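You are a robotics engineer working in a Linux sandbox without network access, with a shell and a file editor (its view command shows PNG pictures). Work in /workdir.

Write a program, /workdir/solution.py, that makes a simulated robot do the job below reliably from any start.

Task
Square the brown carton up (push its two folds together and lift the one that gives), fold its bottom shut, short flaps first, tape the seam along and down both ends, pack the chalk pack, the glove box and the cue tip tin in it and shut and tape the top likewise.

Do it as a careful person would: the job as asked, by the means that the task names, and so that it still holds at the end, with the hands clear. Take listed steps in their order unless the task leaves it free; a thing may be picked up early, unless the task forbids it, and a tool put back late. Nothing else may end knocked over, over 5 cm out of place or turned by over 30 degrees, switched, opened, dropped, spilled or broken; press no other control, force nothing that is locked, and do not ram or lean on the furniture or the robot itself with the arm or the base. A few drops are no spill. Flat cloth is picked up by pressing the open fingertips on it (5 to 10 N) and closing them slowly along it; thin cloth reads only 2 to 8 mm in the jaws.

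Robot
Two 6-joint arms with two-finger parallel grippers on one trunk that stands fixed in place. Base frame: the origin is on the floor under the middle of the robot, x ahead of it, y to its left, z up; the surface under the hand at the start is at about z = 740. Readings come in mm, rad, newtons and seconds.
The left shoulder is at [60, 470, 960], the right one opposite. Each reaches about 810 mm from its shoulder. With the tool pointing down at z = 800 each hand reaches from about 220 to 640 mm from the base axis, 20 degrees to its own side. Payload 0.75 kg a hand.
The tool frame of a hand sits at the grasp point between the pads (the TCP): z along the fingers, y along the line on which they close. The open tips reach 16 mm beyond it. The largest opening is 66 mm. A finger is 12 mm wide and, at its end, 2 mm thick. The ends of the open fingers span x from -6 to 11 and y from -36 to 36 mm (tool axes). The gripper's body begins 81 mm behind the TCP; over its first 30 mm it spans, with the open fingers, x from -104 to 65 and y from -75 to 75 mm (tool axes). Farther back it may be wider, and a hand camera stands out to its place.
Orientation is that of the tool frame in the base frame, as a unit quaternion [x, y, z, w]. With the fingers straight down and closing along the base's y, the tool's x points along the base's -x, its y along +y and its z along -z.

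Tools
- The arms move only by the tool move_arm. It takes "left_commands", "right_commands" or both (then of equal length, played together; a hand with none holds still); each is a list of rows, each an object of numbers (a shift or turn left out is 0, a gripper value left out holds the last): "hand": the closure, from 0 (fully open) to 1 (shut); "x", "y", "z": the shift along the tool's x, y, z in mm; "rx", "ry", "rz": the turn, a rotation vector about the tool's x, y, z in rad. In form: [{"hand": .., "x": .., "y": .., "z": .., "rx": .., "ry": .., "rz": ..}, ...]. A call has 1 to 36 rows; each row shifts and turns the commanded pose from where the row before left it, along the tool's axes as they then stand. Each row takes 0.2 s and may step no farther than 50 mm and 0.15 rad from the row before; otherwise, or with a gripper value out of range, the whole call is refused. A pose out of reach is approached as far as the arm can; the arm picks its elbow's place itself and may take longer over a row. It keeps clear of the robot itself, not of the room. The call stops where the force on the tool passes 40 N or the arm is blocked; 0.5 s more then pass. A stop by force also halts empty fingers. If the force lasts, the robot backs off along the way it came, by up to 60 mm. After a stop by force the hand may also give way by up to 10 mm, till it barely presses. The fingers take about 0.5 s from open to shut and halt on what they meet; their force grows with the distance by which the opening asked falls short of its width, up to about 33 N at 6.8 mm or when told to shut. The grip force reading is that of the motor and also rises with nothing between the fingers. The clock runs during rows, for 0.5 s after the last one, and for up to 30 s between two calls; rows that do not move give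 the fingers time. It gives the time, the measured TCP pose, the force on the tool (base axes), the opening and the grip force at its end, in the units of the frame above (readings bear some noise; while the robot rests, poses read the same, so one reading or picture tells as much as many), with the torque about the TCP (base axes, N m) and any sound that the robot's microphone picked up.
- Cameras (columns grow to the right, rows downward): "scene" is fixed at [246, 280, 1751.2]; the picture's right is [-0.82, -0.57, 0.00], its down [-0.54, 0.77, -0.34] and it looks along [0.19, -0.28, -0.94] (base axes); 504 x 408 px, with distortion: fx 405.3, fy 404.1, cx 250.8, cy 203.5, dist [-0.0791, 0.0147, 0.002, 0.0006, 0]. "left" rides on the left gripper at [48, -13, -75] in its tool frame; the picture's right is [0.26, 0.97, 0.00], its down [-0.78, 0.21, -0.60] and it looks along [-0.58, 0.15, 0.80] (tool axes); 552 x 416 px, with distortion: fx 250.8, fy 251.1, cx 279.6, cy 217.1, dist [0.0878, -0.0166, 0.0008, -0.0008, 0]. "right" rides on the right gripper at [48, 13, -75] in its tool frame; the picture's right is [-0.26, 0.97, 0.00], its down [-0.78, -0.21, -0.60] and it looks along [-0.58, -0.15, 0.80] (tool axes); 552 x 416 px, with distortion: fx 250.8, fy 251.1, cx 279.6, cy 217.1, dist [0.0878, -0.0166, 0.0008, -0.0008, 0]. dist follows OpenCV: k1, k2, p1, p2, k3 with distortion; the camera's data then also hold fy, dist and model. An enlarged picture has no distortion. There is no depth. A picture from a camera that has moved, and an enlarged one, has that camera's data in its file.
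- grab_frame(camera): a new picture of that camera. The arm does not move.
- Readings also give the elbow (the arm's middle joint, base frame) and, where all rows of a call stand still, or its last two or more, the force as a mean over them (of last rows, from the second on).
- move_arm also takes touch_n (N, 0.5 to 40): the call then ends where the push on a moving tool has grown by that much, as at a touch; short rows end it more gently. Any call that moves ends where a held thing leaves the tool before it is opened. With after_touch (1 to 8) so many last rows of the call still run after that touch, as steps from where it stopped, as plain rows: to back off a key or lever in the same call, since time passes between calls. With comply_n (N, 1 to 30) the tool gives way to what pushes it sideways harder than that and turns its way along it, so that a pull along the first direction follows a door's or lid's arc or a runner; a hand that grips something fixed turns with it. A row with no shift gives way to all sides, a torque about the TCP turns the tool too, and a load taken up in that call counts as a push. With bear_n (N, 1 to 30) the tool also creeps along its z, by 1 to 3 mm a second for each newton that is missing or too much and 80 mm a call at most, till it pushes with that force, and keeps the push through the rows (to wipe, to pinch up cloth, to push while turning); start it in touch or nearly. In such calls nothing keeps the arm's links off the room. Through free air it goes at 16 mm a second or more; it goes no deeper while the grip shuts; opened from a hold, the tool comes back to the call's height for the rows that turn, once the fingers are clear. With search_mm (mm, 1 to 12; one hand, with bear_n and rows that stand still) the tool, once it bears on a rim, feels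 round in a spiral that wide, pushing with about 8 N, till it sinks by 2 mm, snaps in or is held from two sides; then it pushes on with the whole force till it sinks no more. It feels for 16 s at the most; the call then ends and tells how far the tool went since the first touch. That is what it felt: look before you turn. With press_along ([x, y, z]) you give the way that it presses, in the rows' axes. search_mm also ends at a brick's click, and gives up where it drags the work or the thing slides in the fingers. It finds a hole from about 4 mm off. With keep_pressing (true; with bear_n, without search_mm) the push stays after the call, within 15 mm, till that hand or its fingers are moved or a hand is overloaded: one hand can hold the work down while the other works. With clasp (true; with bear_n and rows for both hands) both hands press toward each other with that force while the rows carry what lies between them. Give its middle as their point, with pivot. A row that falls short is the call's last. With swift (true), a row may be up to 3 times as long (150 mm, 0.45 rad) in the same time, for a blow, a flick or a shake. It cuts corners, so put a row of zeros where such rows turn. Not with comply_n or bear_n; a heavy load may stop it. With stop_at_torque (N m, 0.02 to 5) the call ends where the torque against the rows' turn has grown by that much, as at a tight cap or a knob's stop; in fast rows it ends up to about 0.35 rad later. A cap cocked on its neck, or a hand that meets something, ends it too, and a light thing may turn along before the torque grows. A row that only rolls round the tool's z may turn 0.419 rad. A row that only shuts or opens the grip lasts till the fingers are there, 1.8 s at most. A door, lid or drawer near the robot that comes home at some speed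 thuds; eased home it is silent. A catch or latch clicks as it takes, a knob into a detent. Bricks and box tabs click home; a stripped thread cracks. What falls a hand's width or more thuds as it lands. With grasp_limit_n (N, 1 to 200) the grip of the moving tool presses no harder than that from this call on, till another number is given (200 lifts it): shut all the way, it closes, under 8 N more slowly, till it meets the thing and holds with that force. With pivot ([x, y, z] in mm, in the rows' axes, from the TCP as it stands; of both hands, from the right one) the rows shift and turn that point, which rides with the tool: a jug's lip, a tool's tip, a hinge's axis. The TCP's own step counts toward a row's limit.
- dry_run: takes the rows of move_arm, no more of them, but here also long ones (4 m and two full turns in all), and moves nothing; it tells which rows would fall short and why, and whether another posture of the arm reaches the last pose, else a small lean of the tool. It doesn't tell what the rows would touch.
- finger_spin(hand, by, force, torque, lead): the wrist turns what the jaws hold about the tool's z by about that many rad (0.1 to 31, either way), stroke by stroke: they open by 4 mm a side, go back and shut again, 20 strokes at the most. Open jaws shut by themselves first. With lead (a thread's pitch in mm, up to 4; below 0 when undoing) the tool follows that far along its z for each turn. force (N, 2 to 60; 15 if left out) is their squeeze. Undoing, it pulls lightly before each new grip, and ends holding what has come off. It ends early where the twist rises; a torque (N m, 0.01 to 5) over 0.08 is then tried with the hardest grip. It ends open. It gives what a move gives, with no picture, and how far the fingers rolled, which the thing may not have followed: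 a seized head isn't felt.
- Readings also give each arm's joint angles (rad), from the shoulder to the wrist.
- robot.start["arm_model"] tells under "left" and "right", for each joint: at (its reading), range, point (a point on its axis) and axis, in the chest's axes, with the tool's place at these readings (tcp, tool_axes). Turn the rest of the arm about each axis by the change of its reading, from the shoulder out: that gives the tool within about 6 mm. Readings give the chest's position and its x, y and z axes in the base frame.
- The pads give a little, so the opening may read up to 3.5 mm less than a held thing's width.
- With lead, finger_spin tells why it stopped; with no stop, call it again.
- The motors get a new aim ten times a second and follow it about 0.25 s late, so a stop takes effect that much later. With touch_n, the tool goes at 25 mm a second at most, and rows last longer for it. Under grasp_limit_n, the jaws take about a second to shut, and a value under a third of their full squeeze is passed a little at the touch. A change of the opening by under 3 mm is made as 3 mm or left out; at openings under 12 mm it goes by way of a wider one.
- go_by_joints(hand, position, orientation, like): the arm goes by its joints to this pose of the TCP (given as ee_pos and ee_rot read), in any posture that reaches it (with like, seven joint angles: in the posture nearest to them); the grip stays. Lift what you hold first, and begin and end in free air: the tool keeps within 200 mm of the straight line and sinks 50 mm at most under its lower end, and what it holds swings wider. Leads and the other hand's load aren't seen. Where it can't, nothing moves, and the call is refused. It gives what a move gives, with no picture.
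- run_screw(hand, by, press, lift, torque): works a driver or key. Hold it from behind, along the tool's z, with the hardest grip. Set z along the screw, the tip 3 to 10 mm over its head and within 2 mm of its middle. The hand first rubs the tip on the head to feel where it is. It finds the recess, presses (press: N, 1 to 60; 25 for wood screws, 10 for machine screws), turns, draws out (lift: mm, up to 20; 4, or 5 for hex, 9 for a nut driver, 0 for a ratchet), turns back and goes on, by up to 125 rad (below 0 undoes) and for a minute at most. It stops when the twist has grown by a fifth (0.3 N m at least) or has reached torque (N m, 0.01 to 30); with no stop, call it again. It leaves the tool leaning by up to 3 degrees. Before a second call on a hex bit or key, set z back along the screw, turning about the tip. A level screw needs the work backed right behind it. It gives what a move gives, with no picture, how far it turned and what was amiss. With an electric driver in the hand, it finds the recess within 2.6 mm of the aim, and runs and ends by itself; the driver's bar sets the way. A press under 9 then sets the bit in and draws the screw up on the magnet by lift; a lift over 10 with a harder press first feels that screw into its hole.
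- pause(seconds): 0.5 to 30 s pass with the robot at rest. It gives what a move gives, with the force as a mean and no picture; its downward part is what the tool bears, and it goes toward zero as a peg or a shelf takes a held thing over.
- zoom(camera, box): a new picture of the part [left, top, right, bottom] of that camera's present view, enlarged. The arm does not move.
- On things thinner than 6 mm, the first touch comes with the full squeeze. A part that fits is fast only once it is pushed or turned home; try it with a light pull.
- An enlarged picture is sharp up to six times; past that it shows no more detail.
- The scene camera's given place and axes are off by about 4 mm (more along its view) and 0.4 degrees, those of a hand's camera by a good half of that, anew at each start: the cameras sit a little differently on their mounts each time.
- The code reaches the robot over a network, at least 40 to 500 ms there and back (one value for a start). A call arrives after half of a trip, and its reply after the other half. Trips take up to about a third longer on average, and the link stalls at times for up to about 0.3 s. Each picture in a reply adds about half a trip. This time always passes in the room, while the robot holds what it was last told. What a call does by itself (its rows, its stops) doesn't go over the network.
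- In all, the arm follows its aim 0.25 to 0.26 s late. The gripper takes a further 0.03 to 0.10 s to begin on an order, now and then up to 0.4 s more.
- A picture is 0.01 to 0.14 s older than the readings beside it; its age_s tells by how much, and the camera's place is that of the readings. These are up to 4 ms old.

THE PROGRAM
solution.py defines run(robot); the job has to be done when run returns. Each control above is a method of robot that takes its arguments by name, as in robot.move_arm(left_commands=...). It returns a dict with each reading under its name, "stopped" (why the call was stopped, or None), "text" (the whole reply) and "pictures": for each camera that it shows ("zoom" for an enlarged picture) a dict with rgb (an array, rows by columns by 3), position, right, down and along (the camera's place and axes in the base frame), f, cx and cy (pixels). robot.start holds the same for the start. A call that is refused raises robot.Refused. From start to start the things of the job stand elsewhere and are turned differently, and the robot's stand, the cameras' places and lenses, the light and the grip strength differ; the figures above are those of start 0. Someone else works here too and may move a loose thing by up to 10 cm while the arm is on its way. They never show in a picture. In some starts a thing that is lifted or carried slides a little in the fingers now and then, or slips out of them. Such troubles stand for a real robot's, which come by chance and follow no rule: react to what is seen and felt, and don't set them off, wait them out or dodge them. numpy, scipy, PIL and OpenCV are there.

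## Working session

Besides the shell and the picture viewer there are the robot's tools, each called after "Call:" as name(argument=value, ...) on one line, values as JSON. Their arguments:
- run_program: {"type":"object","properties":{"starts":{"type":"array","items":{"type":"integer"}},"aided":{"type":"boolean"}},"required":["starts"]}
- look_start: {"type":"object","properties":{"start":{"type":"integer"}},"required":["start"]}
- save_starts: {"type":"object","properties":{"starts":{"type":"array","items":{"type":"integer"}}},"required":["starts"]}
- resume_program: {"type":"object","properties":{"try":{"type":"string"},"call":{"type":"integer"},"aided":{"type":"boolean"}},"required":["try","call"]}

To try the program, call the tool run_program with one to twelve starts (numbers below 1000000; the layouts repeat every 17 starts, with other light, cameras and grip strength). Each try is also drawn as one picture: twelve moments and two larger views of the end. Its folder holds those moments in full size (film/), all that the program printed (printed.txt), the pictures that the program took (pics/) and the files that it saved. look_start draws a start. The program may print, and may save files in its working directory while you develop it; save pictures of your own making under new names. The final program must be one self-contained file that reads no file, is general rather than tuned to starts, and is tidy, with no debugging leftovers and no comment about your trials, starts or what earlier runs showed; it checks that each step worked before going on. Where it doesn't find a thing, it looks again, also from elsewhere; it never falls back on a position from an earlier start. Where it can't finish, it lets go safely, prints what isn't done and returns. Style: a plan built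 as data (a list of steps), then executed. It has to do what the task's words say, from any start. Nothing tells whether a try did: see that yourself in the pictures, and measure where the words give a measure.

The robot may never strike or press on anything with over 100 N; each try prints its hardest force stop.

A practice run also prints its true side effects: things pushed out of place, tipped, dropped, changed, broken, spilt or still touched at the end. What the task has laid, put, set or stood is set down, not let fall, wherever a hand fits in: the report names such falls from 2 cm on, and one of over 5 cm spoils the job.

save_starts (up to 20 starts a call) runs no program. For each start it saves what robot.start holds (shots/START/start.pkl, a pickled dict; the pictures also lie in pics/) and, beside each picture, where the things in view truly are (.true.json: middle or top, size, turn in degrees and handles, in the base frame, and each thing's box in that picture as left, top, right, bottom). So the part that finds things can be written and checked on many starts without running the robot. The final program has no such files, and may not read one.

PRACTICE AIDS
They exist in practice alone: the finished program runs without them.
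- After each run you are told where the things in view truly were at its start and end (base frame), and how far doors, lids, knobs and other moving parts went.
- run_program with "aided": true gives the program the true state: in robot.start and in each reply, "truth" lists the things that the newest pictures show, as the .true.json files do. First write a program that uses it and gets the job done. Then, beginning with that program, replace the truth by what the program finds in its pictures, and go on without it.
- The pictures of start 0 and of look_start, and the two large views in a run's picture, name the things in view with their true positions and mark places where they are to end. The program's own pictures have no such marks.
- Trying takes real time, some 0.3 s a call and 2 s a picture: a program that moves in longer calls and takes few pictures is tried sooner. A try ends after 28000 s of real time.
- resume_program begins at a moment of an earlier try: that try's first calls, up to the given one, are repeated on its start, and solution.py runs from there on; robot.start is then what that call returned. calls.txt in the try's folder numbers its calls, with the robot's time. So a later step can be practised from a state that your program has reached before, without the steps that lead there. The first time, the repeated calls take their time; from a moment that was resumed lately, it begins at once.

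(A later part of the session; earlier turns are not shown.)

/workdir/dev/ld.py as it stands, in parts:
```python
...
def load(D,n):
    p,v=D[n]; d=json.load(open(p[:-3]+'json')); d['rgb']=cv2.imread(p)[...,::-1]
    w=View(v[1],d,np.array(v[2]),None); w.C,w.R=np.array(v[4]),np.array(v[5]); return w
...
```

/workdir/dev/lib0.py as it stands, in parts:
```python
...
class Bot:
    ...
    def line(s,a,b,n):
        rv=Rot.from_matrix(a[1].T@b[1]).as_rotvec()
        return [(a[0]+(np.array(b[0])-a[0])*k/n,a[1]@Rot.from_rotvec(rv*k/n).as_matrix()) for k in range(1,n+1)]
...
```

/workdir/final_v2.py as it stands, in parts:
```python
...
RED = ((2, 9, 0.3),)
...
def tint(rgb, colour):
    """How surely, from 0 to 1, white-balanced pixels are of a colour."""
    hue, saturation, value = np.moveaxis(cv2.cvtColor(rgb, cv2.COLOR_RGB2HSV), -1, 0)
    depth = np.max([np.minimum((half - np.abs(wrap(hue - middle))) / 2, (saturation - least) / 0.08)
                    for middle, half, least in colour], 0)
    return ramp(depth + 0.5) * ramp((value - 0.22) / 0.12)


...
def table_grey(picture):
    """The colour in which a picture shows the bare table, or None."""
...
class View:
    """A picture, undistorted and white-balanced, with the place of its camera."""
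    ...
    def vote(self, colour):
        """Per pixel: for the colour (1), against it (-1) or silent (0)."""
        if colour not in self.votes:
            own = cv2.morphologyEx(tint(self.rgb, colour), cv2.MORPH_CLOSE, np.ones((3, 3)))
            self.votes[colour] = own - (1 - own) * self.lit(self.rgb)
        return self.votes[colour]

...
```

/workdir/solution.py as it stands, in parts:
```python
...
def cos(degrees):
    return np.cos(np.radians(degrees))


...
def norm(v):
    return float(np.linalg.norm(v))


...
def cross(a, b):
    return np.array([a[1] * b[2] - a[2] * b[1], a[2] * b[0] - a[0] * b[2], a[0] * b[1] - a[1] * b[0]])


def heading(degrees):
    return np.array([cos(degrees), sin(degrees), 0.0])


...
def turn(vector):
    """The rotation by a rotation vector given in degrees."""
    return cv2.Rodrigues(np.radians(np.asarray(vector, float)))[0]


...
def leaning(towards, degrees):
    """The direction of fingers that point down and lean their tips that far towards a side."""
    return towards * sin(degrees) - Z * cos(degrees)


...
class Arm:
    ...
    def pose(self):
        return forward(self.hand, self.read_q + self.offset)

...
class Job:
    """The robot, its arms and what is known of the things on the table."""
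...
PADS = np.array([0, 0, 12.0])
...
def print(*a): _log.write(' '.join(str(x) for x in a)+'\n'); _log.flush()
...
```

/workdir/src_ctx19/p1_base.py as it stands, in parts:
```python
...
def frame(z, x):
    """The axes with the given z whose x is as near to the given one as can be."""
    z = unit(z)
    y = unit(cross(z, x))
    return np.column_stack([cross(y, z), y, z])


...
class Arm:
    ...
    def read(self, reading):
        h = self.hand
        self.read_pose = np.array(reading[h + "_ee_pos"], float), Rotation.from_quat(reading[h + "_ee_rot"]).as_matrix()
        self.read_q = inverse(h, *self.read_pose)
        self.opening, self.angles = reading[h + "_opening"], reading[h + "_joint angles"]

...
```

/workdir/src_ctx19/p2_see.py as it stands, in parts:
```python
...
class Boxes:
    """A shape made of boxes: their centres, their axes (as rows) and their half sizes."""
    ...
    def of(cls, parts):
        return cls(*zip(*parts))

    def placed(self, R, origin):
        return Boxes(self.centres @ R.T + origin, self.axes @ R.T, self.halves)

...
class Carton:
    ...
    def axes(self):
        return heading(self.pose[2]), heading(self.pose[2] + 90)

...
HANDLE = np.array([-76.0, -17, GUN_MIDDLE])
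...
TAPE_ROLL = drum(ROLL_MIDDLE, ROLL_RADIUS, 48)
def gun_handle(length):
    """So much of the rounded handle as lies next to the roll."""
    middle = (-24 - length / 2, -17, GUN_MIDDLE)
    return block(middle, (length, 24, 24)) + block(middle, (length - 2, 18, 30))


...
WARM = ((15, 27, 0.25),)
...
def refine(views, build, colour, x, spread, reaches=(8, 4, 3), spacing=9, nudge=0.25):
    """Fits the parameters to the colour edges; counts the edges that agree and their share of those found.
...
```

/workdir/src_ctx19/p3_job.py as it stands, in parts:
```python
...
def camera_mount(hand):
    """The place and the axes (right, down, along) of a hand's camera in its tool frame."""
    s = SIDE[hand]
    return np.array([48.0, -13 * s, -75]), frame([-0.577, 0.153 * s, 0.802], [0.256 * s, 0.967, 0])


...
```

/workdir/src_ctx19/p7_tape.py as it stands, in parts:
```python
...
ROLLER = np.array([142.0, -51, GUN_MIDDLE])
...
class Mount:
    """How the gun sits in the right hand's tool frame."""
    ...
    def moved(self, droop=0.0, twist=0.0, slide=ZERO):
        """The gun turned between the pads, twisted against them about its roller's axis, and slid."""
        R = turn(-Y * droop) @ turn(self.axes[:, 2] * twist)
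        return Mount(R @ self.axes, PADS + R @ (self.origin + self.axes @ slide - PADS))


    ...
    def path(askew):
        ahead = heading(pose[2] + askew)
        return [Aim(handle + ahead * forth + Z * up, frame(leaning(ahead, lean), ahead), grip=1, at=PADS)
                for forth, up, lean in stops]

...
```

```bash
cd /workdir; grep -E "^==|  G |mount|STOP|Setback|roll \(|SOUND" runs/125_start153/log.txt | sed -n '7,200p' | sed -E 's/\| read.*marg/marg/' | cut -c1-170
```

```text
== 6 tape the bottom t=351 #214
  STOP 373.0 stopped in row 7 (right hand): the held thing left the tool; the commanded pose is now the measured one
Setback while trying to tape the bottom: a move was stopped: stopped in row 7 (right hand): the held thing left the tool; the commanded pose is now the measured one
  mount droop 72 @257 n71 s0.97 x-0
  SOUND heard 441.0 rip
  G far #266 true tilt 0 axis 1 lean 12 roller [122.8  -7.1 -36.2] handle_y -7 marg 24 op 23.1 F 21.8
  SOUND heard 448.3 rip, rip, rip, rip
  G 65 #268 true tilt 0 axis -2 lean 35 roller [57.1 -5.5  9.7] handle_y -3 marg 59 op 22.8 F 22.0
  SOUND heard 458.6 rip, rip
  G mid #271 true tilt 0 axis -1 lean 38 roller [-12.5  -3.6   8.6] handle_y -1 marg 56 op 22.8 F 22.1
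  SOUND heard 461.5 rip, rip
  G -70 #273 true tilt 0 axis -1 lean 41 roller [-79.1  -3.3   8.2] handle_y -1 marg 49 op 22.8 F 21.6
  SOUND heard 465.9 rip
  SOUND heard 472.6 rip, rip
  G -126 #276 true tilt 0 axis -1 lean 52 roller [-128.2   -2.4  -48.7] handle_y 1 marg 39 op 23.0 F 22.1
  SOUND heard 476.7 snap
== 7 lay the tape gun down t=486 #280
== 8 check the bottom's tape t=515 #290
== 9 stand it on its bottom t=522 #298
== 10 spread the top's long flaps t=551 #316
== 11 pack the chalk pack t=579 #330
== 12 pack the glove box t=613 #354
== 13 pack the cue tip tin t=664 #383
Setback while trying to pack the cue tip tin: a move was stopped: the left arm cannot reach [325. 240. 814.]
== 14 fold the top's short flaps t=718 #423
== 15 fold the top's long flaps t=764 #452
== 16 tape the top t=814 #479
  mount droop 78 @500 n78 s0.96 x7
  SOUND heard 866.5 rip
  G far #508 true tilt 1 axis 1 lean 13 roller [123.9   2.4 -36.7] handle_y -2 marg 25 op 23.1 F 21.8
  SOUND heard 874.0 rip, rip, rip
  G 65 #510 true tilt -1 axis -1 lean 35 roller [55.9 -3.9  8.4] handle_y 1 marg 53 op 22.9 F 21.7
  SOUND heard 884.3 rip, rip
  G mid #513 true tilt 0 axis -2 lean 38 roller [-9.8 -3.2  9.1] handle_y -0 marg 55 op 22.9 F 22.7
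  SOUND heard 887.2 rip, rip
  G -70 #515 true tilt 0 axis -1 lean 41 roller [-78.6  -3.9   8.4] handle_y -1 marg 58 op 22.9 F 21.9
  SOUND heard 891.5 rip
  SOUND heard 898.6 rip, rip
  G -126 #518 true tilt -1 axis -0 lean 53 roller [-125.9   -5.9  -49.1] handle_y -3 marg 46 op 23.1 F 22.1
  SOUND heard 902.9 snap
== end t=912 #522
```

```bash
cd /workdir && cat src/p*.py > solution.py && cat >> solution.py <<'E'

def run(robot):
    T={}
    for cam in ('scene','left','right'):
        for t in robot.grab_frame(camera=cam).get('truth',[]): T[t['name']]=t
    t=T['red tape gun']; C=np.array(t['centre'],float); H=np.array(t['handles'][0],float); v=C-H
    lean=np.degrees(np.arctan2(norm(v[:2]),-v[2]))-12.6
    x=leaning(heading(t['yaw']),lean); r=cross(heading(t['yaw']),Z); y0=cross(r,x)
    s=np.clip((cos(t['tilt']))/y0[2],-1,1); z=r*np.sqrt(1-s*s)+y0*s
    A=np.column_stack([x,cross(z,x),z]); loc=lambda p:(turn(-Z*5)@(p-np.array([373,-117.5,844])))
    job=Job(robot); p,R=job.arms['right'].pose()
    print(t['tilt'],t['yaw'],'lean',lean,'roller',loc(C+A@[142,-51,0]),'handle',loc(H),'pads',loc(p+R@PADS),'handle in tool',R.T@(H-p),'axes',(R.T@A).round(2),job.arms['right'].opening)
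E
```

```text
(no output)
```

Call:
resume_program(try="120_start153", call=491, aided=true)

```text
start 153: the program ran to its end; ended at 861 s after 3 calls; force stops 0; side effects: carton back top is still touched; carton front top is still touched; tape gun is still touched; picture: runs/126_start153/film.png
truly, at the start (base frame, mm): brown carton middle [453.0, -30.0, 742.0], turned -91.0 degrees; chalk pack middle [568.0, 331.0, 753.0], turned 122.0 degrees; brown carton inside top [408.0, -29.0, 818.0], turned -91.0 degrees; glove box middle [475.0, 191.0, 756.0], turned 31.0 degrees; cue tip tin middle [331.0, 147.0, 752.0], turned -173.0 degrees; brown carton back bottom flap middle [361.0, -178.0, 751.0], turned to 0.0 degrees (shut 90.0, open 0.0); brown carton front bottom flap middle [364.0, -28.0, 742.0], turned to 0.0 degrees (shut 90.0, open 0.0); brown carton right bottom flap middle [364.0, -213.0, 744.0], turned to -0.0 degrees (shut 90.0, open 0.0); brown carton left bottom flap middle [369.0, 7.0, 748.0], turned to 0.0 degrees (shut 90.0, open 0.0); brown carton back wall middle [450.0, -180.0, 751.0], turned to 178.0 degrees (shut 90.0, open 0.0); brown carton right wall middle [449.0, -215.0, 744.0], turned to 2.0 degrees (shut 90.0, open 0.0); brown carton left wall middle [454.0, 5.0, 748.0], turned to 2.0 degrees (shut 90.0, open 0.0); brown carton back top flap middle [539.0, -182.0, 751.0], turned to 0.0 degrees (shut 90.0, open 0.0); brown carton right top flap middle [534.0, -217.0, 744.0], turned to -0.0 degrees (shut 90.0, open 0.0); brown carton front top flap middle [542.0, -32.0, 742.0], turned to 0.0 degrees (shut 90.0, open 0.0); brown carton left top flap middle [539.0, 3.0, 748.0], turned to 0.0 degrees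 (shut 90.0, open 0.0)
truly, at the end (base frame, mm): brown carton middle [363.0, -41.0, 792.0], turned 5.0 degrees; chalk pack middle [455.0, -94.0, 760.0], turned -84.0 degrees; glove box middle [400.0, -100.0, 762.0], turned 96.0 degrees; brown carton left top flap middle [300.0, -122.0, 839.0], turned to 90.0 degrees (shut 90.0, open 0.0); brown carton front top flap middle [367.0, -80.0, 843.0], turned to 90.3 degrees (shut 90.0, open 0.0); brown carton back top flap middle [380.0, -156.0, 843.0], turned to 90.3 degrees (shut 90.0, open 0.0); brown carton left wall middle [262.0, -127.0, 792.0], turned to 87.4 degrees (shut 90.0, open 0.0); brown carton back wall middle [383.0, -194.0, 792.0], turned to 92.6 degrees (shut 90.0, open 0.0); brown carton right top flap middle [447.0, -113.0, 839.0], turned to 90.0 degrees (shut 90.0, open 0.0); brown carton back bottom flap middle [380.0, -156.0, 742.0], turned to 90.0 degrees (shut 90.0, open 0.0); red tape gun middle [528.0, -98.0, 921.0], turned -31.0 degrees; brown carton right wall middle [485.0, -108.0, 792.0], turned to 87.4 degrees (shut 90.0, open 0.0); leaflet middle [754.0, -110.0, 873.0], turned -95.0 degrees
truly, parts that move: brown carton back bottom flap turns from 90 (shut) to 0 (open) degrees: 0 at the start, 0 to 90.3 on the way, 90 at the end; brown carton front bottom flap turns from 90 (shut) to 0 (open) degrees: 0 at the start, -1.7 to 90.3 on the way, 90 at the end; brown carton right bottom flap turns from 90 (shut) to 0 (open) degrees: -0 at the start, -0 to 150.1 on the way, 89.7 at the end; brown carton left bottom flap turns from 90 (shut) to 0 (open) degrees: 0 at the start, 0 to 149.7 on the way, 89.7 at the end; brown carton back wall turns from 90 (shut) to 0 (open) degrees: 178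 at the start, 45 to 178 on the way, 92.6 at the end; brown carton right wall turns from 90 (shut) to 0 (open) degrees: 2 at the start, 2 to 135 on the way, 87.4 at the end; brown carton left wall turns from 90 (shut) to 0 (open) degrees: 2 at the start, 2 to 135 on the way, 87.4 at the end; brown carton back top flap turns from 90 (shut) to 0 (open) degrees: 0 at the start, -48 to 90.3 on the way, 90.3 at the end
82 -31.0 lean 9.872071804991988 roller [127.73269978 -24.63832258 -68.00392495] handle [122.11445818  18.92905446 165.        ] pads [120.86648242   5.61361106 175.38028038] handle in tool [-11.97769978   1.40641881  23.88130428] axes [[ 0.22 -0.33  0.92]
 [ 0.08 -0.93 -0.35]
 [ 0.97  0.15 -0.18]] 21.8
```

```bash
cd /workdir; grep -n "^class View" -A62 src/p2_see.py; grep -nE "^(WARM|CARD|RED|[A-Z_]+ = .*lambda)|^def (warm|card|colour|hue)" -A6 src/p2_see.py | head -70; ls runs/126_start153/pics
```

```text
220:class View:
221-    """A picture, undistorted and white-balanced, with the place of its camera."""
222-
223-    def __init__(self, camera, picture, white, joints):
224-        self.camera, self.joints = camera, joints
225-        self.f, self.centre = picture["f"], np.array([picture["cx"], picture["cy"]])
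226-        rgb = np.ascontiguousarray(picture["rgb"])
227-        if picture.get("dist") is not None:
228-            given, wanted = (np.array([[self.f, 0, self.centre[0]], [0, fy, self.centre[1]], [0, 0, 1]])
229-                             for fy in (picture.get("fy", self.f), self.f))
230-            rgb = cv2.undistort(rgb, given, np.array(picture["dist"], float), None, wanted)
231-        self.rgb = (cv2.GaussianBlur(rgb.astype(np.float32), (0, 0), 0.5) + 2) / np.float32(white)
232-        self.size = np.array(rgb.shape[1::-1])
233-        u, _, v = np.linalg.svd(np.column_stack([picture["right"], picture["down"], picture["along"]]))
234-        self.given = self.C, self.R = np.array(picture["position"], float), u @ v
235-        self.dusk = 0.38
236-        self.votes = {}
237-
238-    def lit(self, rgb):
239-        """Pixels darker than `dusk` may be the robot, so they say nothing about what is behind."""
240-        return ramp((rgb.mean(-1) - self.dusk) / 0.12)
241-
242-    def corrected(self, trim):
243-        """The camera's true place, from six numbers for its mount and six for its arm's joints."""
244-        C, R = self.given
245-        if self.joints is None:
246-            return C + trim[:3], turn(trim[3:6]) @ R
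247-        p0, R0 = forward(self.camera, self.joints)
248-        p1, R1 = forward(self.camera, self.joints + np.radians(trim[6:]))
249-        return p1 + R1 @ (R0.T @ (C - p0) + trim[:3]), R1 @ turn(trim[3:6]) @ R0.T @ R
250-
251-    def pixels(self, rays):
252-        return np.clip(self.centre + self.f * rays[..., :2] / np.maximum(rays[..., 2:], 1e-3), -8000, 8000)
253-
254-    def project(self, points):
255-        return self.pixels((points - self.C) @ self.R)
256-
257-    def sample(self, pixels):
258-        return cv2.remap(self.rgb, pixels.astype(np.float32), None, cv2.INTER_LINEAR, borderValue=(0.01,) * 3)
259-
260-    def blank(self, shape):
261-        """Darkens a shape's outline, so that it says nothing about what it may hide."""
262-        for box in self.project(shape.corners()).astype(np.int32):
263-            hull = cv2.convexHull(box)
264-            cv2.fillConvexPoly(self.rgb, hull, (0.01,) * 3)
265-            cv2.polylines(self.rgb, [hull], True, (0.01,) * 3, 7)
266-
267-    def vote(self, colour):
268-        """Per pixel: for the colour (1), against it (-1) or silent (0)."""
269-        if colour not in self.votes:
270-            own = cv2.morphologyEx(tint(self.rgb, colour), cv2.MORPH_CLOSE, np.ones((3, 3)))
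271-            self.votes[colour] = own - (1 - own) * self.lit(self.rgb)
272-        return self.votes[colour]
273-
274-    def cover(self, corners, colour):
275-        """The votes within a shape's outline and the outline's area, both in square mm."""
276-        rays = (corners - self.C) @ self.R
277-        pixels = self.pixels(rays)
278-        low = np.clip(pixels.min((0, 1)), 0, self.size).astype(int)
279-        high = np.clip(pixels.max((0, 1)) + 2, 0, self.size).astype(int)
280-        if (high <= low).any():
281-            return np.zeros(2)
282-        mask = np.zeros((high - low)[::-1], np.uint8)
152:CARD = ((30.5, 7.5, 0.32),)
153:RED = ((2, 9, 0.3),)
154:WARM = ((15, 27, 0.25),)
155-ORANGE = ((17.5, 5.5, 0.38), (21, 6, 0.79))
156-GREEN = ((130, 30, 0.28),)
157-BLUE = ((218, 22, 0.28),)
158-
159-Kind = namedtuple("Kind", "colour shape size period")
160-CHALK, GLOVE, TIN = "chalk pack", "glove box", "cue tip tin"
544_scene.json
544_scene.png
545_left.json
545_left.png
546_right.json
546_right.png
```

```bash
cd /workdir && grep -n "^def tint" -A14 src/p2_see.py; grep -n "^def has_moved" -A12 src/p*.py; python3 - <<'E'
import glob,json,re,os
# right-camera pictures at measure time and at 'far' in logged runs
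for d in sorted(glob.glob('runs/118_start*')+glob.glob('runs/117_start*')+glob.glob('runs/125*')):
    L=open(d+'/log.txt').read()
    ms=re.findall(r'mount droop \d+ @(\d+)',L); fs=re.findall(r'G far #(\d+)',L)
    calls={int(l.split()[0]):l.split()[-1] for l in open(d+'/calls.txt')}
    print(d[5:],ms,fs,[ (calls[int(f)-1],calls[int(f)]) for f in fs])
E
python3 tools/mos.py /tmp/m.png 3 runs/120_start153/pics/536_right.png runs/126_start153/pics/546_right.png runs/121_start153/pics/549_right.png
```

```text
196:def tint(rgb, colour):
197-    """How surely, from 0 to 1, white-balanced pixels are of a colour."""
198-    hue, saturation, value = np.moveaxis(cv2.cvtColor(rgb, cv2.COLOR_RGB2HSV), -1, 0)
199-    depth = np.max([np.minimum((half - np.abs(wrap(hue - middle))) / 2, (saturation - least) / 0.08)
200-                    for middle, half, least in colour], 0)
201-    return ramp(depth + 0.5) * ramp((value - 0.22) / 0.12)
202-
203-
204-TABLE_SPOTS = np.array([(x, y, TABLE) for x in range(300, 621, 16) for y in range(-640, 481, 16)])
205-
206-
207-def table_grey(picture):
208-    """The colour in which a picture shows the bare table, or None."""
209-    rays = (TABLE_SPOTS - picture["position"]) @ np.column_stack([picture["right"], picture["down"], picture["along"]])
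210-    pixels = ([picture["cx"], picture["cy"]] + picture["f"] * rays[:, :2] / np.maximum(rays[:, 2:], 1)).astype(int)
src/p2_see.py:458:def has_moved(views, name, pose):
src/p2_see.py-459-    """Whether views from close by, which tell little along a long thing, show it away from its pose."""
src/p2_see.py-460-    kind = KINDS[name]
src/p2_see.py-461-    shifts = [np.abs((seen - pose) @ turn(Z * pose[2])) for seen in search(views, SOUGHT[name], pose)]
src/p2_see.py-462-    return all(along > min(kind.size[0] / 3, 32) or across > 14 or abs(wrap(spin, kind.period or 1)) > 12
src/p2_see.py-463-               for along, across, spin in shifts)
src/p2_see.py-464-
src/p2_see.py-465-
src/p2_see.py-466-FLAP_ANGLES = np.arange(-60, 121, 3)
src/p2_see.py-467-FLAP_RIM = np.array([(a, 1, 0) for a in np.linspace(-0.85, 0.85, 10)]
src/p2_see.py-468-                    + [(a, b, 0) for a in (-1, 1) for b in np.linspace(-0.4, 0.8, 6)])
src/p2_see.py-469-
src/p2_see.py-470-
117_start116 ['459'] [] []
117_start126 ['387'] [] []
118_start128 ['217', '438'] ['225', '446'] [('move_arm', 'grab_frame'), ('move_arm', 'grab_frame')]
118_start129 ['202', '428'] ['210', '436'] [('move_arm', 'grab_frame'), ('move_arm', 'grab_frame')]
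118_start130 ['245', '486'] ['253', '494'] [('move_arm', 'grab_frame'), ('move_arm', 'grab_frame')]
118_start131 ['199', '420'] ['207', '428'] [('move_arm', 'grab_frame'), ('move_arm', 'grab_frame')]
118_start132 ['208', '435'] ['216', '443'] [('move_arm', 'grab_frame'), ('move_arm', 'grab_frame')]
118_start133 ['216', '447'] ['224', '455'] [('move_arm', 'grab_frame'), ('move_arm', 'grab_frame')]
118_start134 ['226', '452'] ['234', '460'] [('move_arm', 'grab_frame'), ('move_arm', 'grab_frame')]
118_start135 ['233', '464'] ['241', '472'] [('move_arm', 'grab_frame'), ('move_arm', 'grab_frame')]
118_start136 ['230', '456'] ['238', '464'] [('move_arm', 'grab_frame'), ('move_arm', 'grab_frame')]
118_start137 ['183', '404'] ['191', '412'] [('move_arm', 'grab_frame'), ('move_arm', 'grab_frame')]
118_start138 ['223', '449'] ['232', '457'] [('move_arm', 'grab_frame'), ('move_arm', 'grab_frame')]
118_start139 ['229', '457'] ['237', '465'] [('move_arm', 'grab_frame'), ('move_arm', 'grab_frame')]
125_start153 ['257', '500'] ['266', '508'] [('move_arm', 'grab_frame'), ('move_arm', 'grab_frame')]
```

View /tmp/m.png

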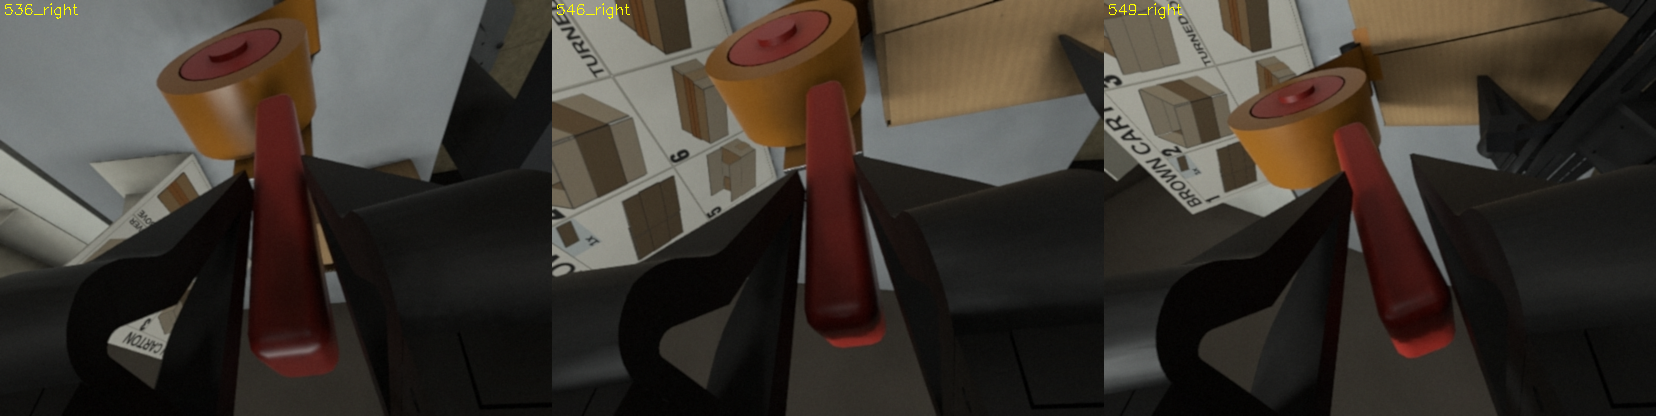

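```bash
cd /workdir && grep -n "^def carry" -B42 -A32 src/p6_carton.py | cut -d- -f2- | cut -c1-150; cat > /tmp/iou.py <<'E'
import sys,json,cv2,numpy as np
exec(open('/workdir/final_v2.py').read())
def mask(f,white=None):
    rgb=cv2.imread(f)[...,::-1].astype(np.float32)
    return tint((cv2.GaussianBlur(rgb,(0,0),.5)+2)/np.float32(white if white is not None else 125),RED)>0.5
if __name__=='__main__':
    a,b=mask('/workdir/runs/120_start153/pics/536_right.png'),mask('/workdir/runs/126_start153/pics/546_right.png')
    print(a.sum(),b.sum(),(a&b).sum()/(a|b).sum(),np.argwhere(a).mean(0),np.argwhere(b).mean(0))
    cv2.imwrite('/tmp/m.png',np.dstack([a,b,a&b]).astype(np.uint8)*255)
E
python3 /tmp/iou.py
```

```text
        return {hand: Aim(middle + R @ [0, s * (self.half + gap), self.above],
                          R @ turn(Y * self.roll) @ turn(X * s * tilt) @ frame(-s * Y, -Z),
                          -s * push * R[:, 1], 0.1 if hand == "left" else 1, Z * 16) for hand, s in SIDE.items()}

    def hovers(self):
        return self.hands(0, 45, lift=50)

    def perform(self, job, push=10):
        job.move((25, 8, 8), **both([self.hands(0, 22), self.hands(0), self.hands(0, push=push)]))
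        job.move(20, **both([self.hands(t, push=push, lift=12) for t in np.linspace(0, 1, int(abs(self.angle) / 7) + 2)]))
        job.move((5, 8, 10, 35), **both([self.hands(1, push=push, lift=-2), self.hands(1, lift=-2), self.hands(1, 25),
                                         self.hands(1, 70, lift=60)]))


def onto_its_top(c):
    return Tumble(c.pose, FOLDING_POSE - [0, 0, 90], LENGTH / 2 + BOARD, 15, 10, 90, (12, 6, 0),
                  lambda t: 127 * sin(90 * t) + 78.5 * cos(90 * t))


def onto_its_bottom(c):
    return Tumble(np.array([*c.pose[:2], wrap(c.pose[2], 180)]), PACKING_POSE, WIDTH / 2 + BOARD, 0, 180, -180, (4, 7, 8, 8, 10, 17),
                  lambda t: max(114 * sin(180 * t) + depth * cos(180 * t) for depth in (MIDDLE[INVERTED], -MIDDLE[UPRIGHT])))


def tumble(job, plan, result):
    """Clasps the carton between both hands and turns it over into the stance of `result`."""
    job.locate_carton()
    before = job.approach_carton(lambda c: plan(c).hovers())
    plan(before).perform(job)
    try:
        job.carton = result
        if job.locate_carton().stance == UPRIGHT and shows_taped_seam(job, replace(before, pose=job.carton.pose)):
            raise Setback("the carton has not turned over")
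    except Setback:
        job.carton = before
        raise


def stands_at(c, pose, tolerance):
    return norm(c.pose[:2] - pose[:2]) < tolerance and abs(wrap(c.pose[2] - pose[2], 180)) < tolerance / 3


170:def carry(job, pose, tolerance):
    """Lifts the standing carton over to a pose by its long walls, unless it is near enough."""
    def plan(c):
        return Tumble(facing(c, X).pose, pose, WIDTH / 2 + BOARD, 5, 0, 0, (14,), lambda t: MIDDLE[c.stance])

    for _ in range(3):
        job.carton = facing(job.locate_carton(), X)
        if stands_at(job.carton, pose, tolerance):
            return
        plan(job.approach_carton(lambda c: plan(c).hovers())).perform(job)
        job.carton = replace(job.carton, pose=pose)
    raise Setback("the carton does not come to its place")


def swing_path(c, pose, side, sense, lean):
    """The aims of a hand that pinches a long flap (side -1 or 1) and draws the carton round to a pose."""
    angle = c.flaps[1 + side]
    path = []
    for t in np.linspace(0, 1, int(abs(pose[2] - c.pose[2]) / 7) + 2):
        now = replace(c, pose=c.pose + (pose - c.pose) * t)
        ahead, left = now.axes
        up = Z * cos(angle) - left * side * sin(angle)
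        path.append(Aim(now.point(0, side * (WIDTH + BOARD) / 2, c.crease) + up * 57,
                        frame(ahead * sin(lean) - up * cos(lean), ahead * sense)))
    return path


def best_swing(job, c, pose):
    """The hand, the carton's pose at the end and the path of the easiest swing."""
    targets = [np.array([*pose[:2], pose[2] + half]) for half in range(-720, 721, 180) if abs(pose[2] + half - c.pose[2]) < 130]

    def rated(hand, target, side, sense, lean):
        path = swing_path(c, target, side, sense, lean)
17306 15028 0.5898318418723572 [218.92742401 274.54720906] [184.97750865 271.56095289]
```

View /tmp/m.png

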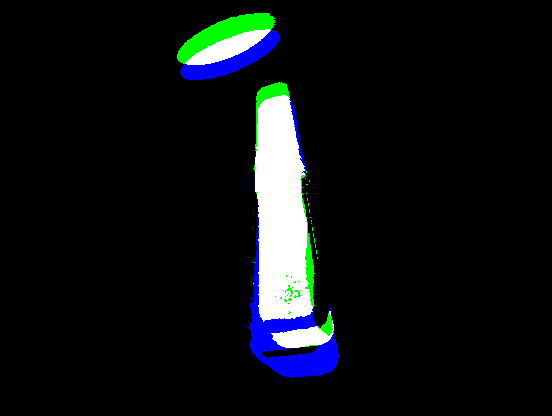

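```bash
cd /workdir && cat > /tmp/red.py <<'E'
import sys,json,glob,cv2,numpy as np
from multiprocessing import Pool
exec(open('/workdir/final_v2.py').read())
def pic(f):
    j=json.load(open(f[:-4]+'.json')); j['rgb']=cv2.imread(f)[...,::-1].copy()
    for k in ('position','right','down','along'): j[k]=np.array(j[k],float)
    return j
def one(d):
    P=sorted(glob.glob(d+'/pics/*_right.png'),key=lambda f:int(f.split('/')[-1].split('_')[0]))
    g=[x for x in (table_grey(pic(f)) for f in P[:30]) if x is not None]; white=np.median(g,0); out=[]
    for f in P[20:]:
        im=cv2.imread(f)[200:300,240:310].astype(float)
        if ((im[...,2]>1.8*im[...,1])&(im[...,2]>25)).mean()>0.3:
            v=View('right',pic(f),white,None); out.append((f,v.vote(RED),v.rgb))
    return out
if __name__=='__main__':
    D=sorted(sum([glob.glob(f'/workdir/runs/{r}_start*') for r in sys.argv[1:]],[]))
    R=sum(Pool(4).map(one,D),[]); ims=[]
    for f,m,rgb in R:
        k=m>0.5; rows=np.percentile(np.nonzero(k)[0],[2,98])
        im=np.clip(rgb[...,::-1]*110,0,255).astype(np.uint8); im[k]=(0,255,0)
        for r in rows: cv2.line(im,(0,int(r)),(552,int(r)),(0,255,255),2)
        im=cv2.resize(im[:,130:380],None,fx=.55,fy=.55,interpolation=cv2.INTER_AREA); cv2.putText(im,f.split('start')[1][:3],(2,225),0,.5,(255,255,255),1); ims.append(im)
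    print(len(ims))
    while len(ims)%15: ims.append(np.zeros_like(ims[0]))
    cv2.imwrite('/tmp/m.png',np.vstack([np.hstack(ims[i:i+15]) for i in range(0,len(ims),15)]))
E
head -c 400 runs/120_start153/pics/536_right.json; echo; time python3 /tmp/red.py 118 119 120
```

```text
{"position": [415.8, -545.2, 1103.4], "right": [-0.9609, 0.2767, -0.0024], "down": [0.1763, 0.619, 0.7654], "along": [0.2133, 0.7351, -0.6436], "f": 250.8, "cx": 279.6, "cy": 217.1, "fy": 251.1, "dist": [0.0878, -0.0166, 0.0008, -0.0008, 0], "model": "radial", "age_s": 0.04}
72
real	0m22.257s
user	0m37.088s
sys	0m1.972s
```

View /tmp/m.png

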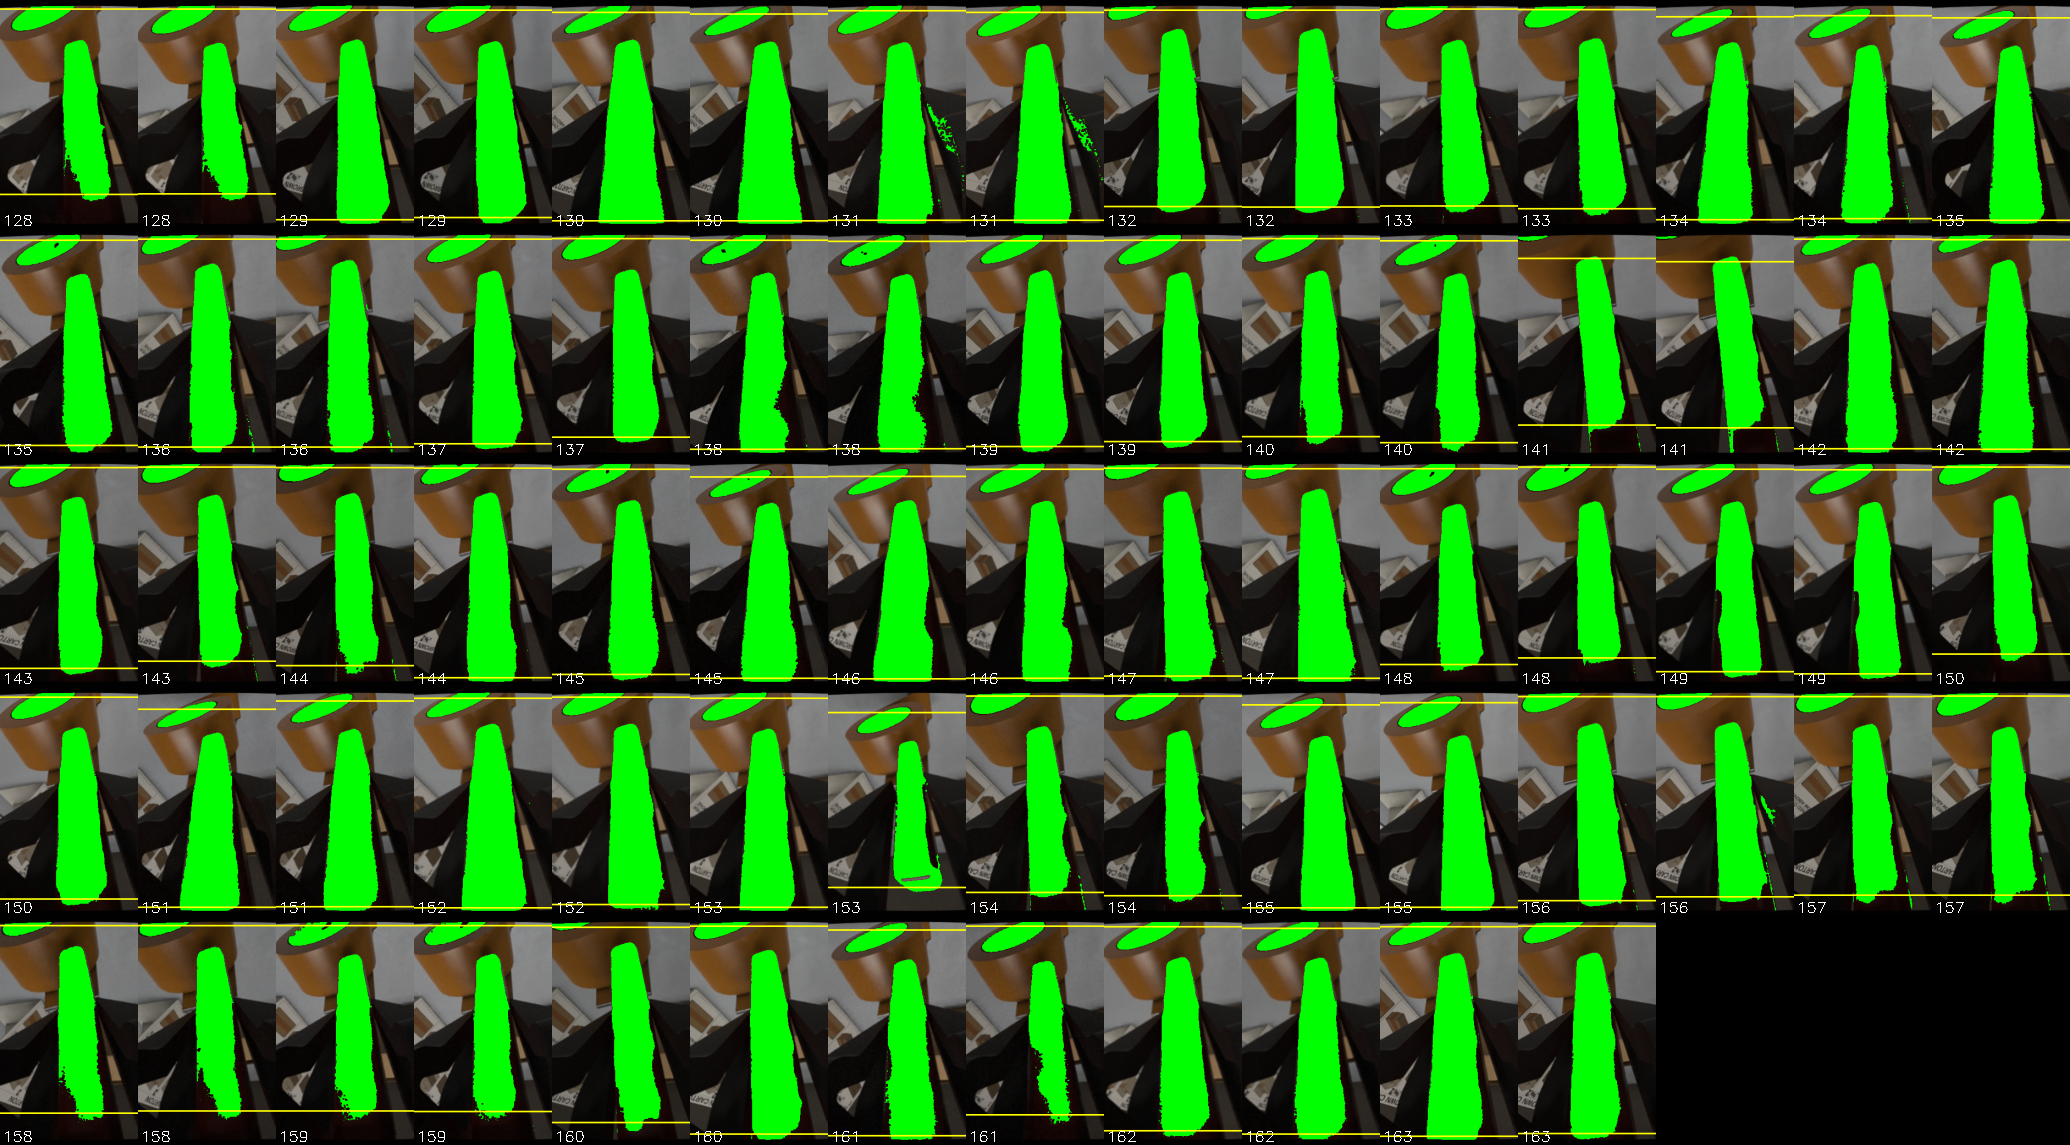

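```bash
cd /workdir && grep -n "^def refine" -A34 src/p2_see.py | cut -d- -f2-; grep -nE "^(HANDLE|GUN_MIDDLE|TAPE_ROLL)|^def gun_handle" -A2 src/p2_see.py | cut -c1-160; cat > /tmp/fit.py <<'E'
import sys; sys.path.insert(0,'/tmp')
from red import *
np.set_printoptions(precision=1,suppress=True,linewidth=200)
def fit(f,white,m0=None):
    v=View('right',pic(f),white,None); place,ax=camera_mount('right'); R=v.R@ax.T; p=v.C-R@place
    Rg=frame(leaning(X,3),X); axes=Rg.T@frame(Z,Rg[:,0]); m=m0 or Mount(axes,PADS-axes@HANDLE).moved(72)
    shape=Boxes.of(TAPE_ROLL+gun_handle(30))
    def build(x):
        mm=m.moved(x[0],x[1],np.array(x[2:])); return shape.placed(R@mm.axes,p+R@mm.origin)
    ft=max((refine([v],build,WARM,[d,0,0,0,0],(10,2,3,1,2),(14,8,4,3),4) for d in range(-15,16,5)),key=lambda f:f.edges)
    return ft,m.moved(ft.x[0],0,ft.x[2:])
def white_of(d):
    P=sorted(glob.glob(d+'/pics/*_right.png'),key=lambda f:int(f.split('/')[-1].split('_')[0]))
    return np.median([x for x in (table_grey(pic(f)) for f in P[:30]) if x is not None],0)
def two(d):
    w=white_of(d); return [(f,fit(f,w)[0]) for f,_,_ in one(d)]
def two_(d): return [(f,t.x,t.edges,t.share) for f,t in two(d)]
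if __name__=='__main__':
    D=sorted(sum([glob.glob(f'/workdir/runs/{r}_start*') for r in ('118','119','120','125')],[]))
    R=sum(Pool(4).map(two_,D),[]); Xs=np.array([r[1] for r in R])
    print('pct',*np.percentile(Xs,[0,5,50,95,100],0),sep='\n')
    for f,x,n,s in R:
        if '153' in f.split('/pics')[0] or abs(x[2])>5 or abs(x[4])>4: print(f[14:],x,n,round(s,2))
    w=white_of('/workdir/runs/120_start153'); a,m=fit('/workdir/runs/120_start153/pics/536_right.png',w)
    b,m2=fit('/workdir/runs/126_start153/pics/546_right.png',w,m); print(b.x,b.edges,b.share,m2.origin+m2.axes@ROLLER-(m.origin+m.axes@ROLLER))
E
time python3 /tmp/fit.py
```

```text
388:def refine(views, build, colour, x, spread, reaches=(8, 4, 3), spacing=9, nudge=0.25):
    """Fits the parameters to the colour edges; counts the edges that agree and their share of those found.

    Each camera may turn a little as well, since none is placed exactly.
    """
    n, build = len(x), lru_cache(2)(build)
    prior = x = np.concatenate([x, np.zeros(2 * len(views))])
    spread = np.concatenate([spread, np.full(2 * len(views), nudge)])
    marks = build(tuple(x[:n])).marks(spacing)

    def cameras(trial):
        return [(view.C, view.R @ turn([*angles, 0])) for view, angles in zip(views, trial[n:].reshape(-1, 2))]

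    def residuals(trial):
        shape = build(tuple(trial[:n]))
        return np.concatenate([misfit(camera, shape, match) for camera, match in zip(cameras(trial), matches)])

    for reach in reaches:
        matches = [view.match(build(tuple(x[:n])), marks, colour, reach, camera) for view, camera in zip(views, cameras(x))]
        x, doubt = least_squares(residuals, x, prior, spread, reach / 5, 3)
    agree = np.abs(residuals(x)) < 1.5
    return Fit(x[:n], doubt[:n], int(agree.sum()), agree.sum() / max(1, len(agree)), matches)


def search(views, kind, guess):
    """The rough poses at which a kind of thing explains much of its colour in the views that show any, the best first."""
    anchor = kind.shape.centres[0] * [1, 1, 0]
    shape = kind.shape.placed(np.eye(3), -anchor)

    def build(x):
        return on_table(shape, x)

    seeds, showing = [], []
    for view in views:
        blobs = [p for p in view.blobs(kind.colour, TABLE + 0.8 * kind.size[2], 0.15 * kind.size[1] ** 2)
128:GUN_MIDDLE = 28.5
129:HANDLE = np.array([-76.0, -17, GUN_MIDDLE])
130-UPTURNED_SAG = 9.0
131-ROLL_MIDDLE, ROLL_RADIUS = np.array([36, 9, GUN_MIDDLE]), 53.5
132:TAPE_ROLL = drum(ROLL_MIDDLE, ROLL_RADIUS, 48)
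133-
134-
135:def gun_handle(length):
136-    """So much of the rounded handle as lies next to the roll."""
137-    middle = (-24 - length / 2, -17, GUN_MIDDLE)
pct
[-19.9  -1.   -3.1  -0.3  -1.3]
[-11.8  -0.5  -1.6  -0.1  -0.6]
[-3.9  0.4  1.6  0.1  1.3]
[2.3 1.5 6.3 0.4 3.1]
[5.5 1.7 7.5 0.5 3.7]
118_start132/pics/244_right.png [-9.2  0.8  7.3  0.3  2.2] 64 0.98
118_start132/pics/483_right.png [-9.9  0.8  6.6  0.2  2. ] 65 1.0
118_start134/pics/260_right.png [1.6 1.3 6.2 0.3 2.7] 77 0.97
119_start146/pics/238_right.png [ 2.7 -0.4  5.2  0.1  3.2] 78 0.98
119_start151/pics/269_right.png [3.3 0.9 5.8 0.2 1.6] 77 0.94
119_start151/pics/503_right.png [0.3 0.9 5.4 0.2 2.2] 77 1.0
120_start153/pics/303_right.png [-2.2  0.5  0.6  0.   2. ] 72 0.99
120_start153/pics/536_right.png [5.5 0.6 4.9 0.1 1.3] 30 0.65
120_start159/pics/250_right.png [-4.4 -0.1  6.4  0.5  0.5] 71 0.91
125_start153/pics/296_right.png [-3.6  0.4 -0.3  0.   2. ] 69 0.96
125_start153/pics/550_right.png [2.3 0.2 7.5 0.2 2.7] 78 0.96
[-3.5  0.2  0.7  0.2  0.5] 26 0.6190476190476191 [13.8 -0.2 -2.2]
real	0m32.119s
user	1m1.069s
sys	0m1.030s
```

```bash
cd /workdir && grep -H "mount droop" runs/{09,1}*/log.txt | sed -E 's/runs\///; s/\/log.txt: +mount droop//' | awk '$4 ~ /^n/ {n=substr($4,2); s=substr($5,2); c++; if(n<58||s<0.9) print $0} END{print c" fits"}'; cat > /tmp/f2.py <<'E'
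import sys; sys.path.insert(0,'/tmp')
from fit import *
if __name__=='__main__':
    D=sorted(sum([glob.glob(f'/workdir/runs/{r}_start*') for r in ('116','119','120')],[]))
    R=sum(Pool(4).map(two_,D),[]); print(len(R))
    for f,x,n,s in sorted(R,key=lambda r:r[2])[:7]: print(f[14:],x,n,round(s,2))
    print(sorted(round(float(r[3]),2) for r in R)[:8])
E
python3 /tmp/f2.py
```

```text
098_start73 83 @494 n65 s0.86 x1
099_start69 82 @184 n58 s0.88 x-1
100_start88 81 @212 n57 s0.88 x2
100_start88 78 @431 n57 s0.86 x2
105_start92 72 @479 n73 s0.89 x2
111_start108 63 @234 n57 s0.90 x1
113_start108 63 @218 n57 s0.89 x1
113_start108 65 @386 n53 s0.88 x3
113_start110 64 @224 n55 s0.93 x1
113_start110 63 @460 n56 s0.93 x1
115_start108 67 @271 n55 s0.98 x1
115_start108 64 @318 n56 s0.92 x1
141 fits
71
120_start153/pics/536_right.png [5.5 0.6 4.9 0.1 1.3] 30 0.65
119_start141/pics/483_right.png [-19.9  -0.    0.1   0.4   0.6] 48 0.91
119_start141/pics/234_right.png [-17.3  -0.1   3.2   0.4   0.5] 50 0.91
120_start160/pics/251_right.png [-13.4   0.    2.1  -0.3   2.6] 54 0.9
119_start142/pics/504_right.png [-7.1  0.5  1.6 -0.2  2.3] 58 0.84
116_start121/pics/236_right.png [-13.7   1.    1.8   0.   -1.2] 59 0.88
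116_start121/pics/469_right.png [-13.7   1.    1.5   0.   -0.6] 59 0.91
[0.65, 0.84, 0.88, 0.88, 0.89, 0.89, 0.9, 0.9]
```

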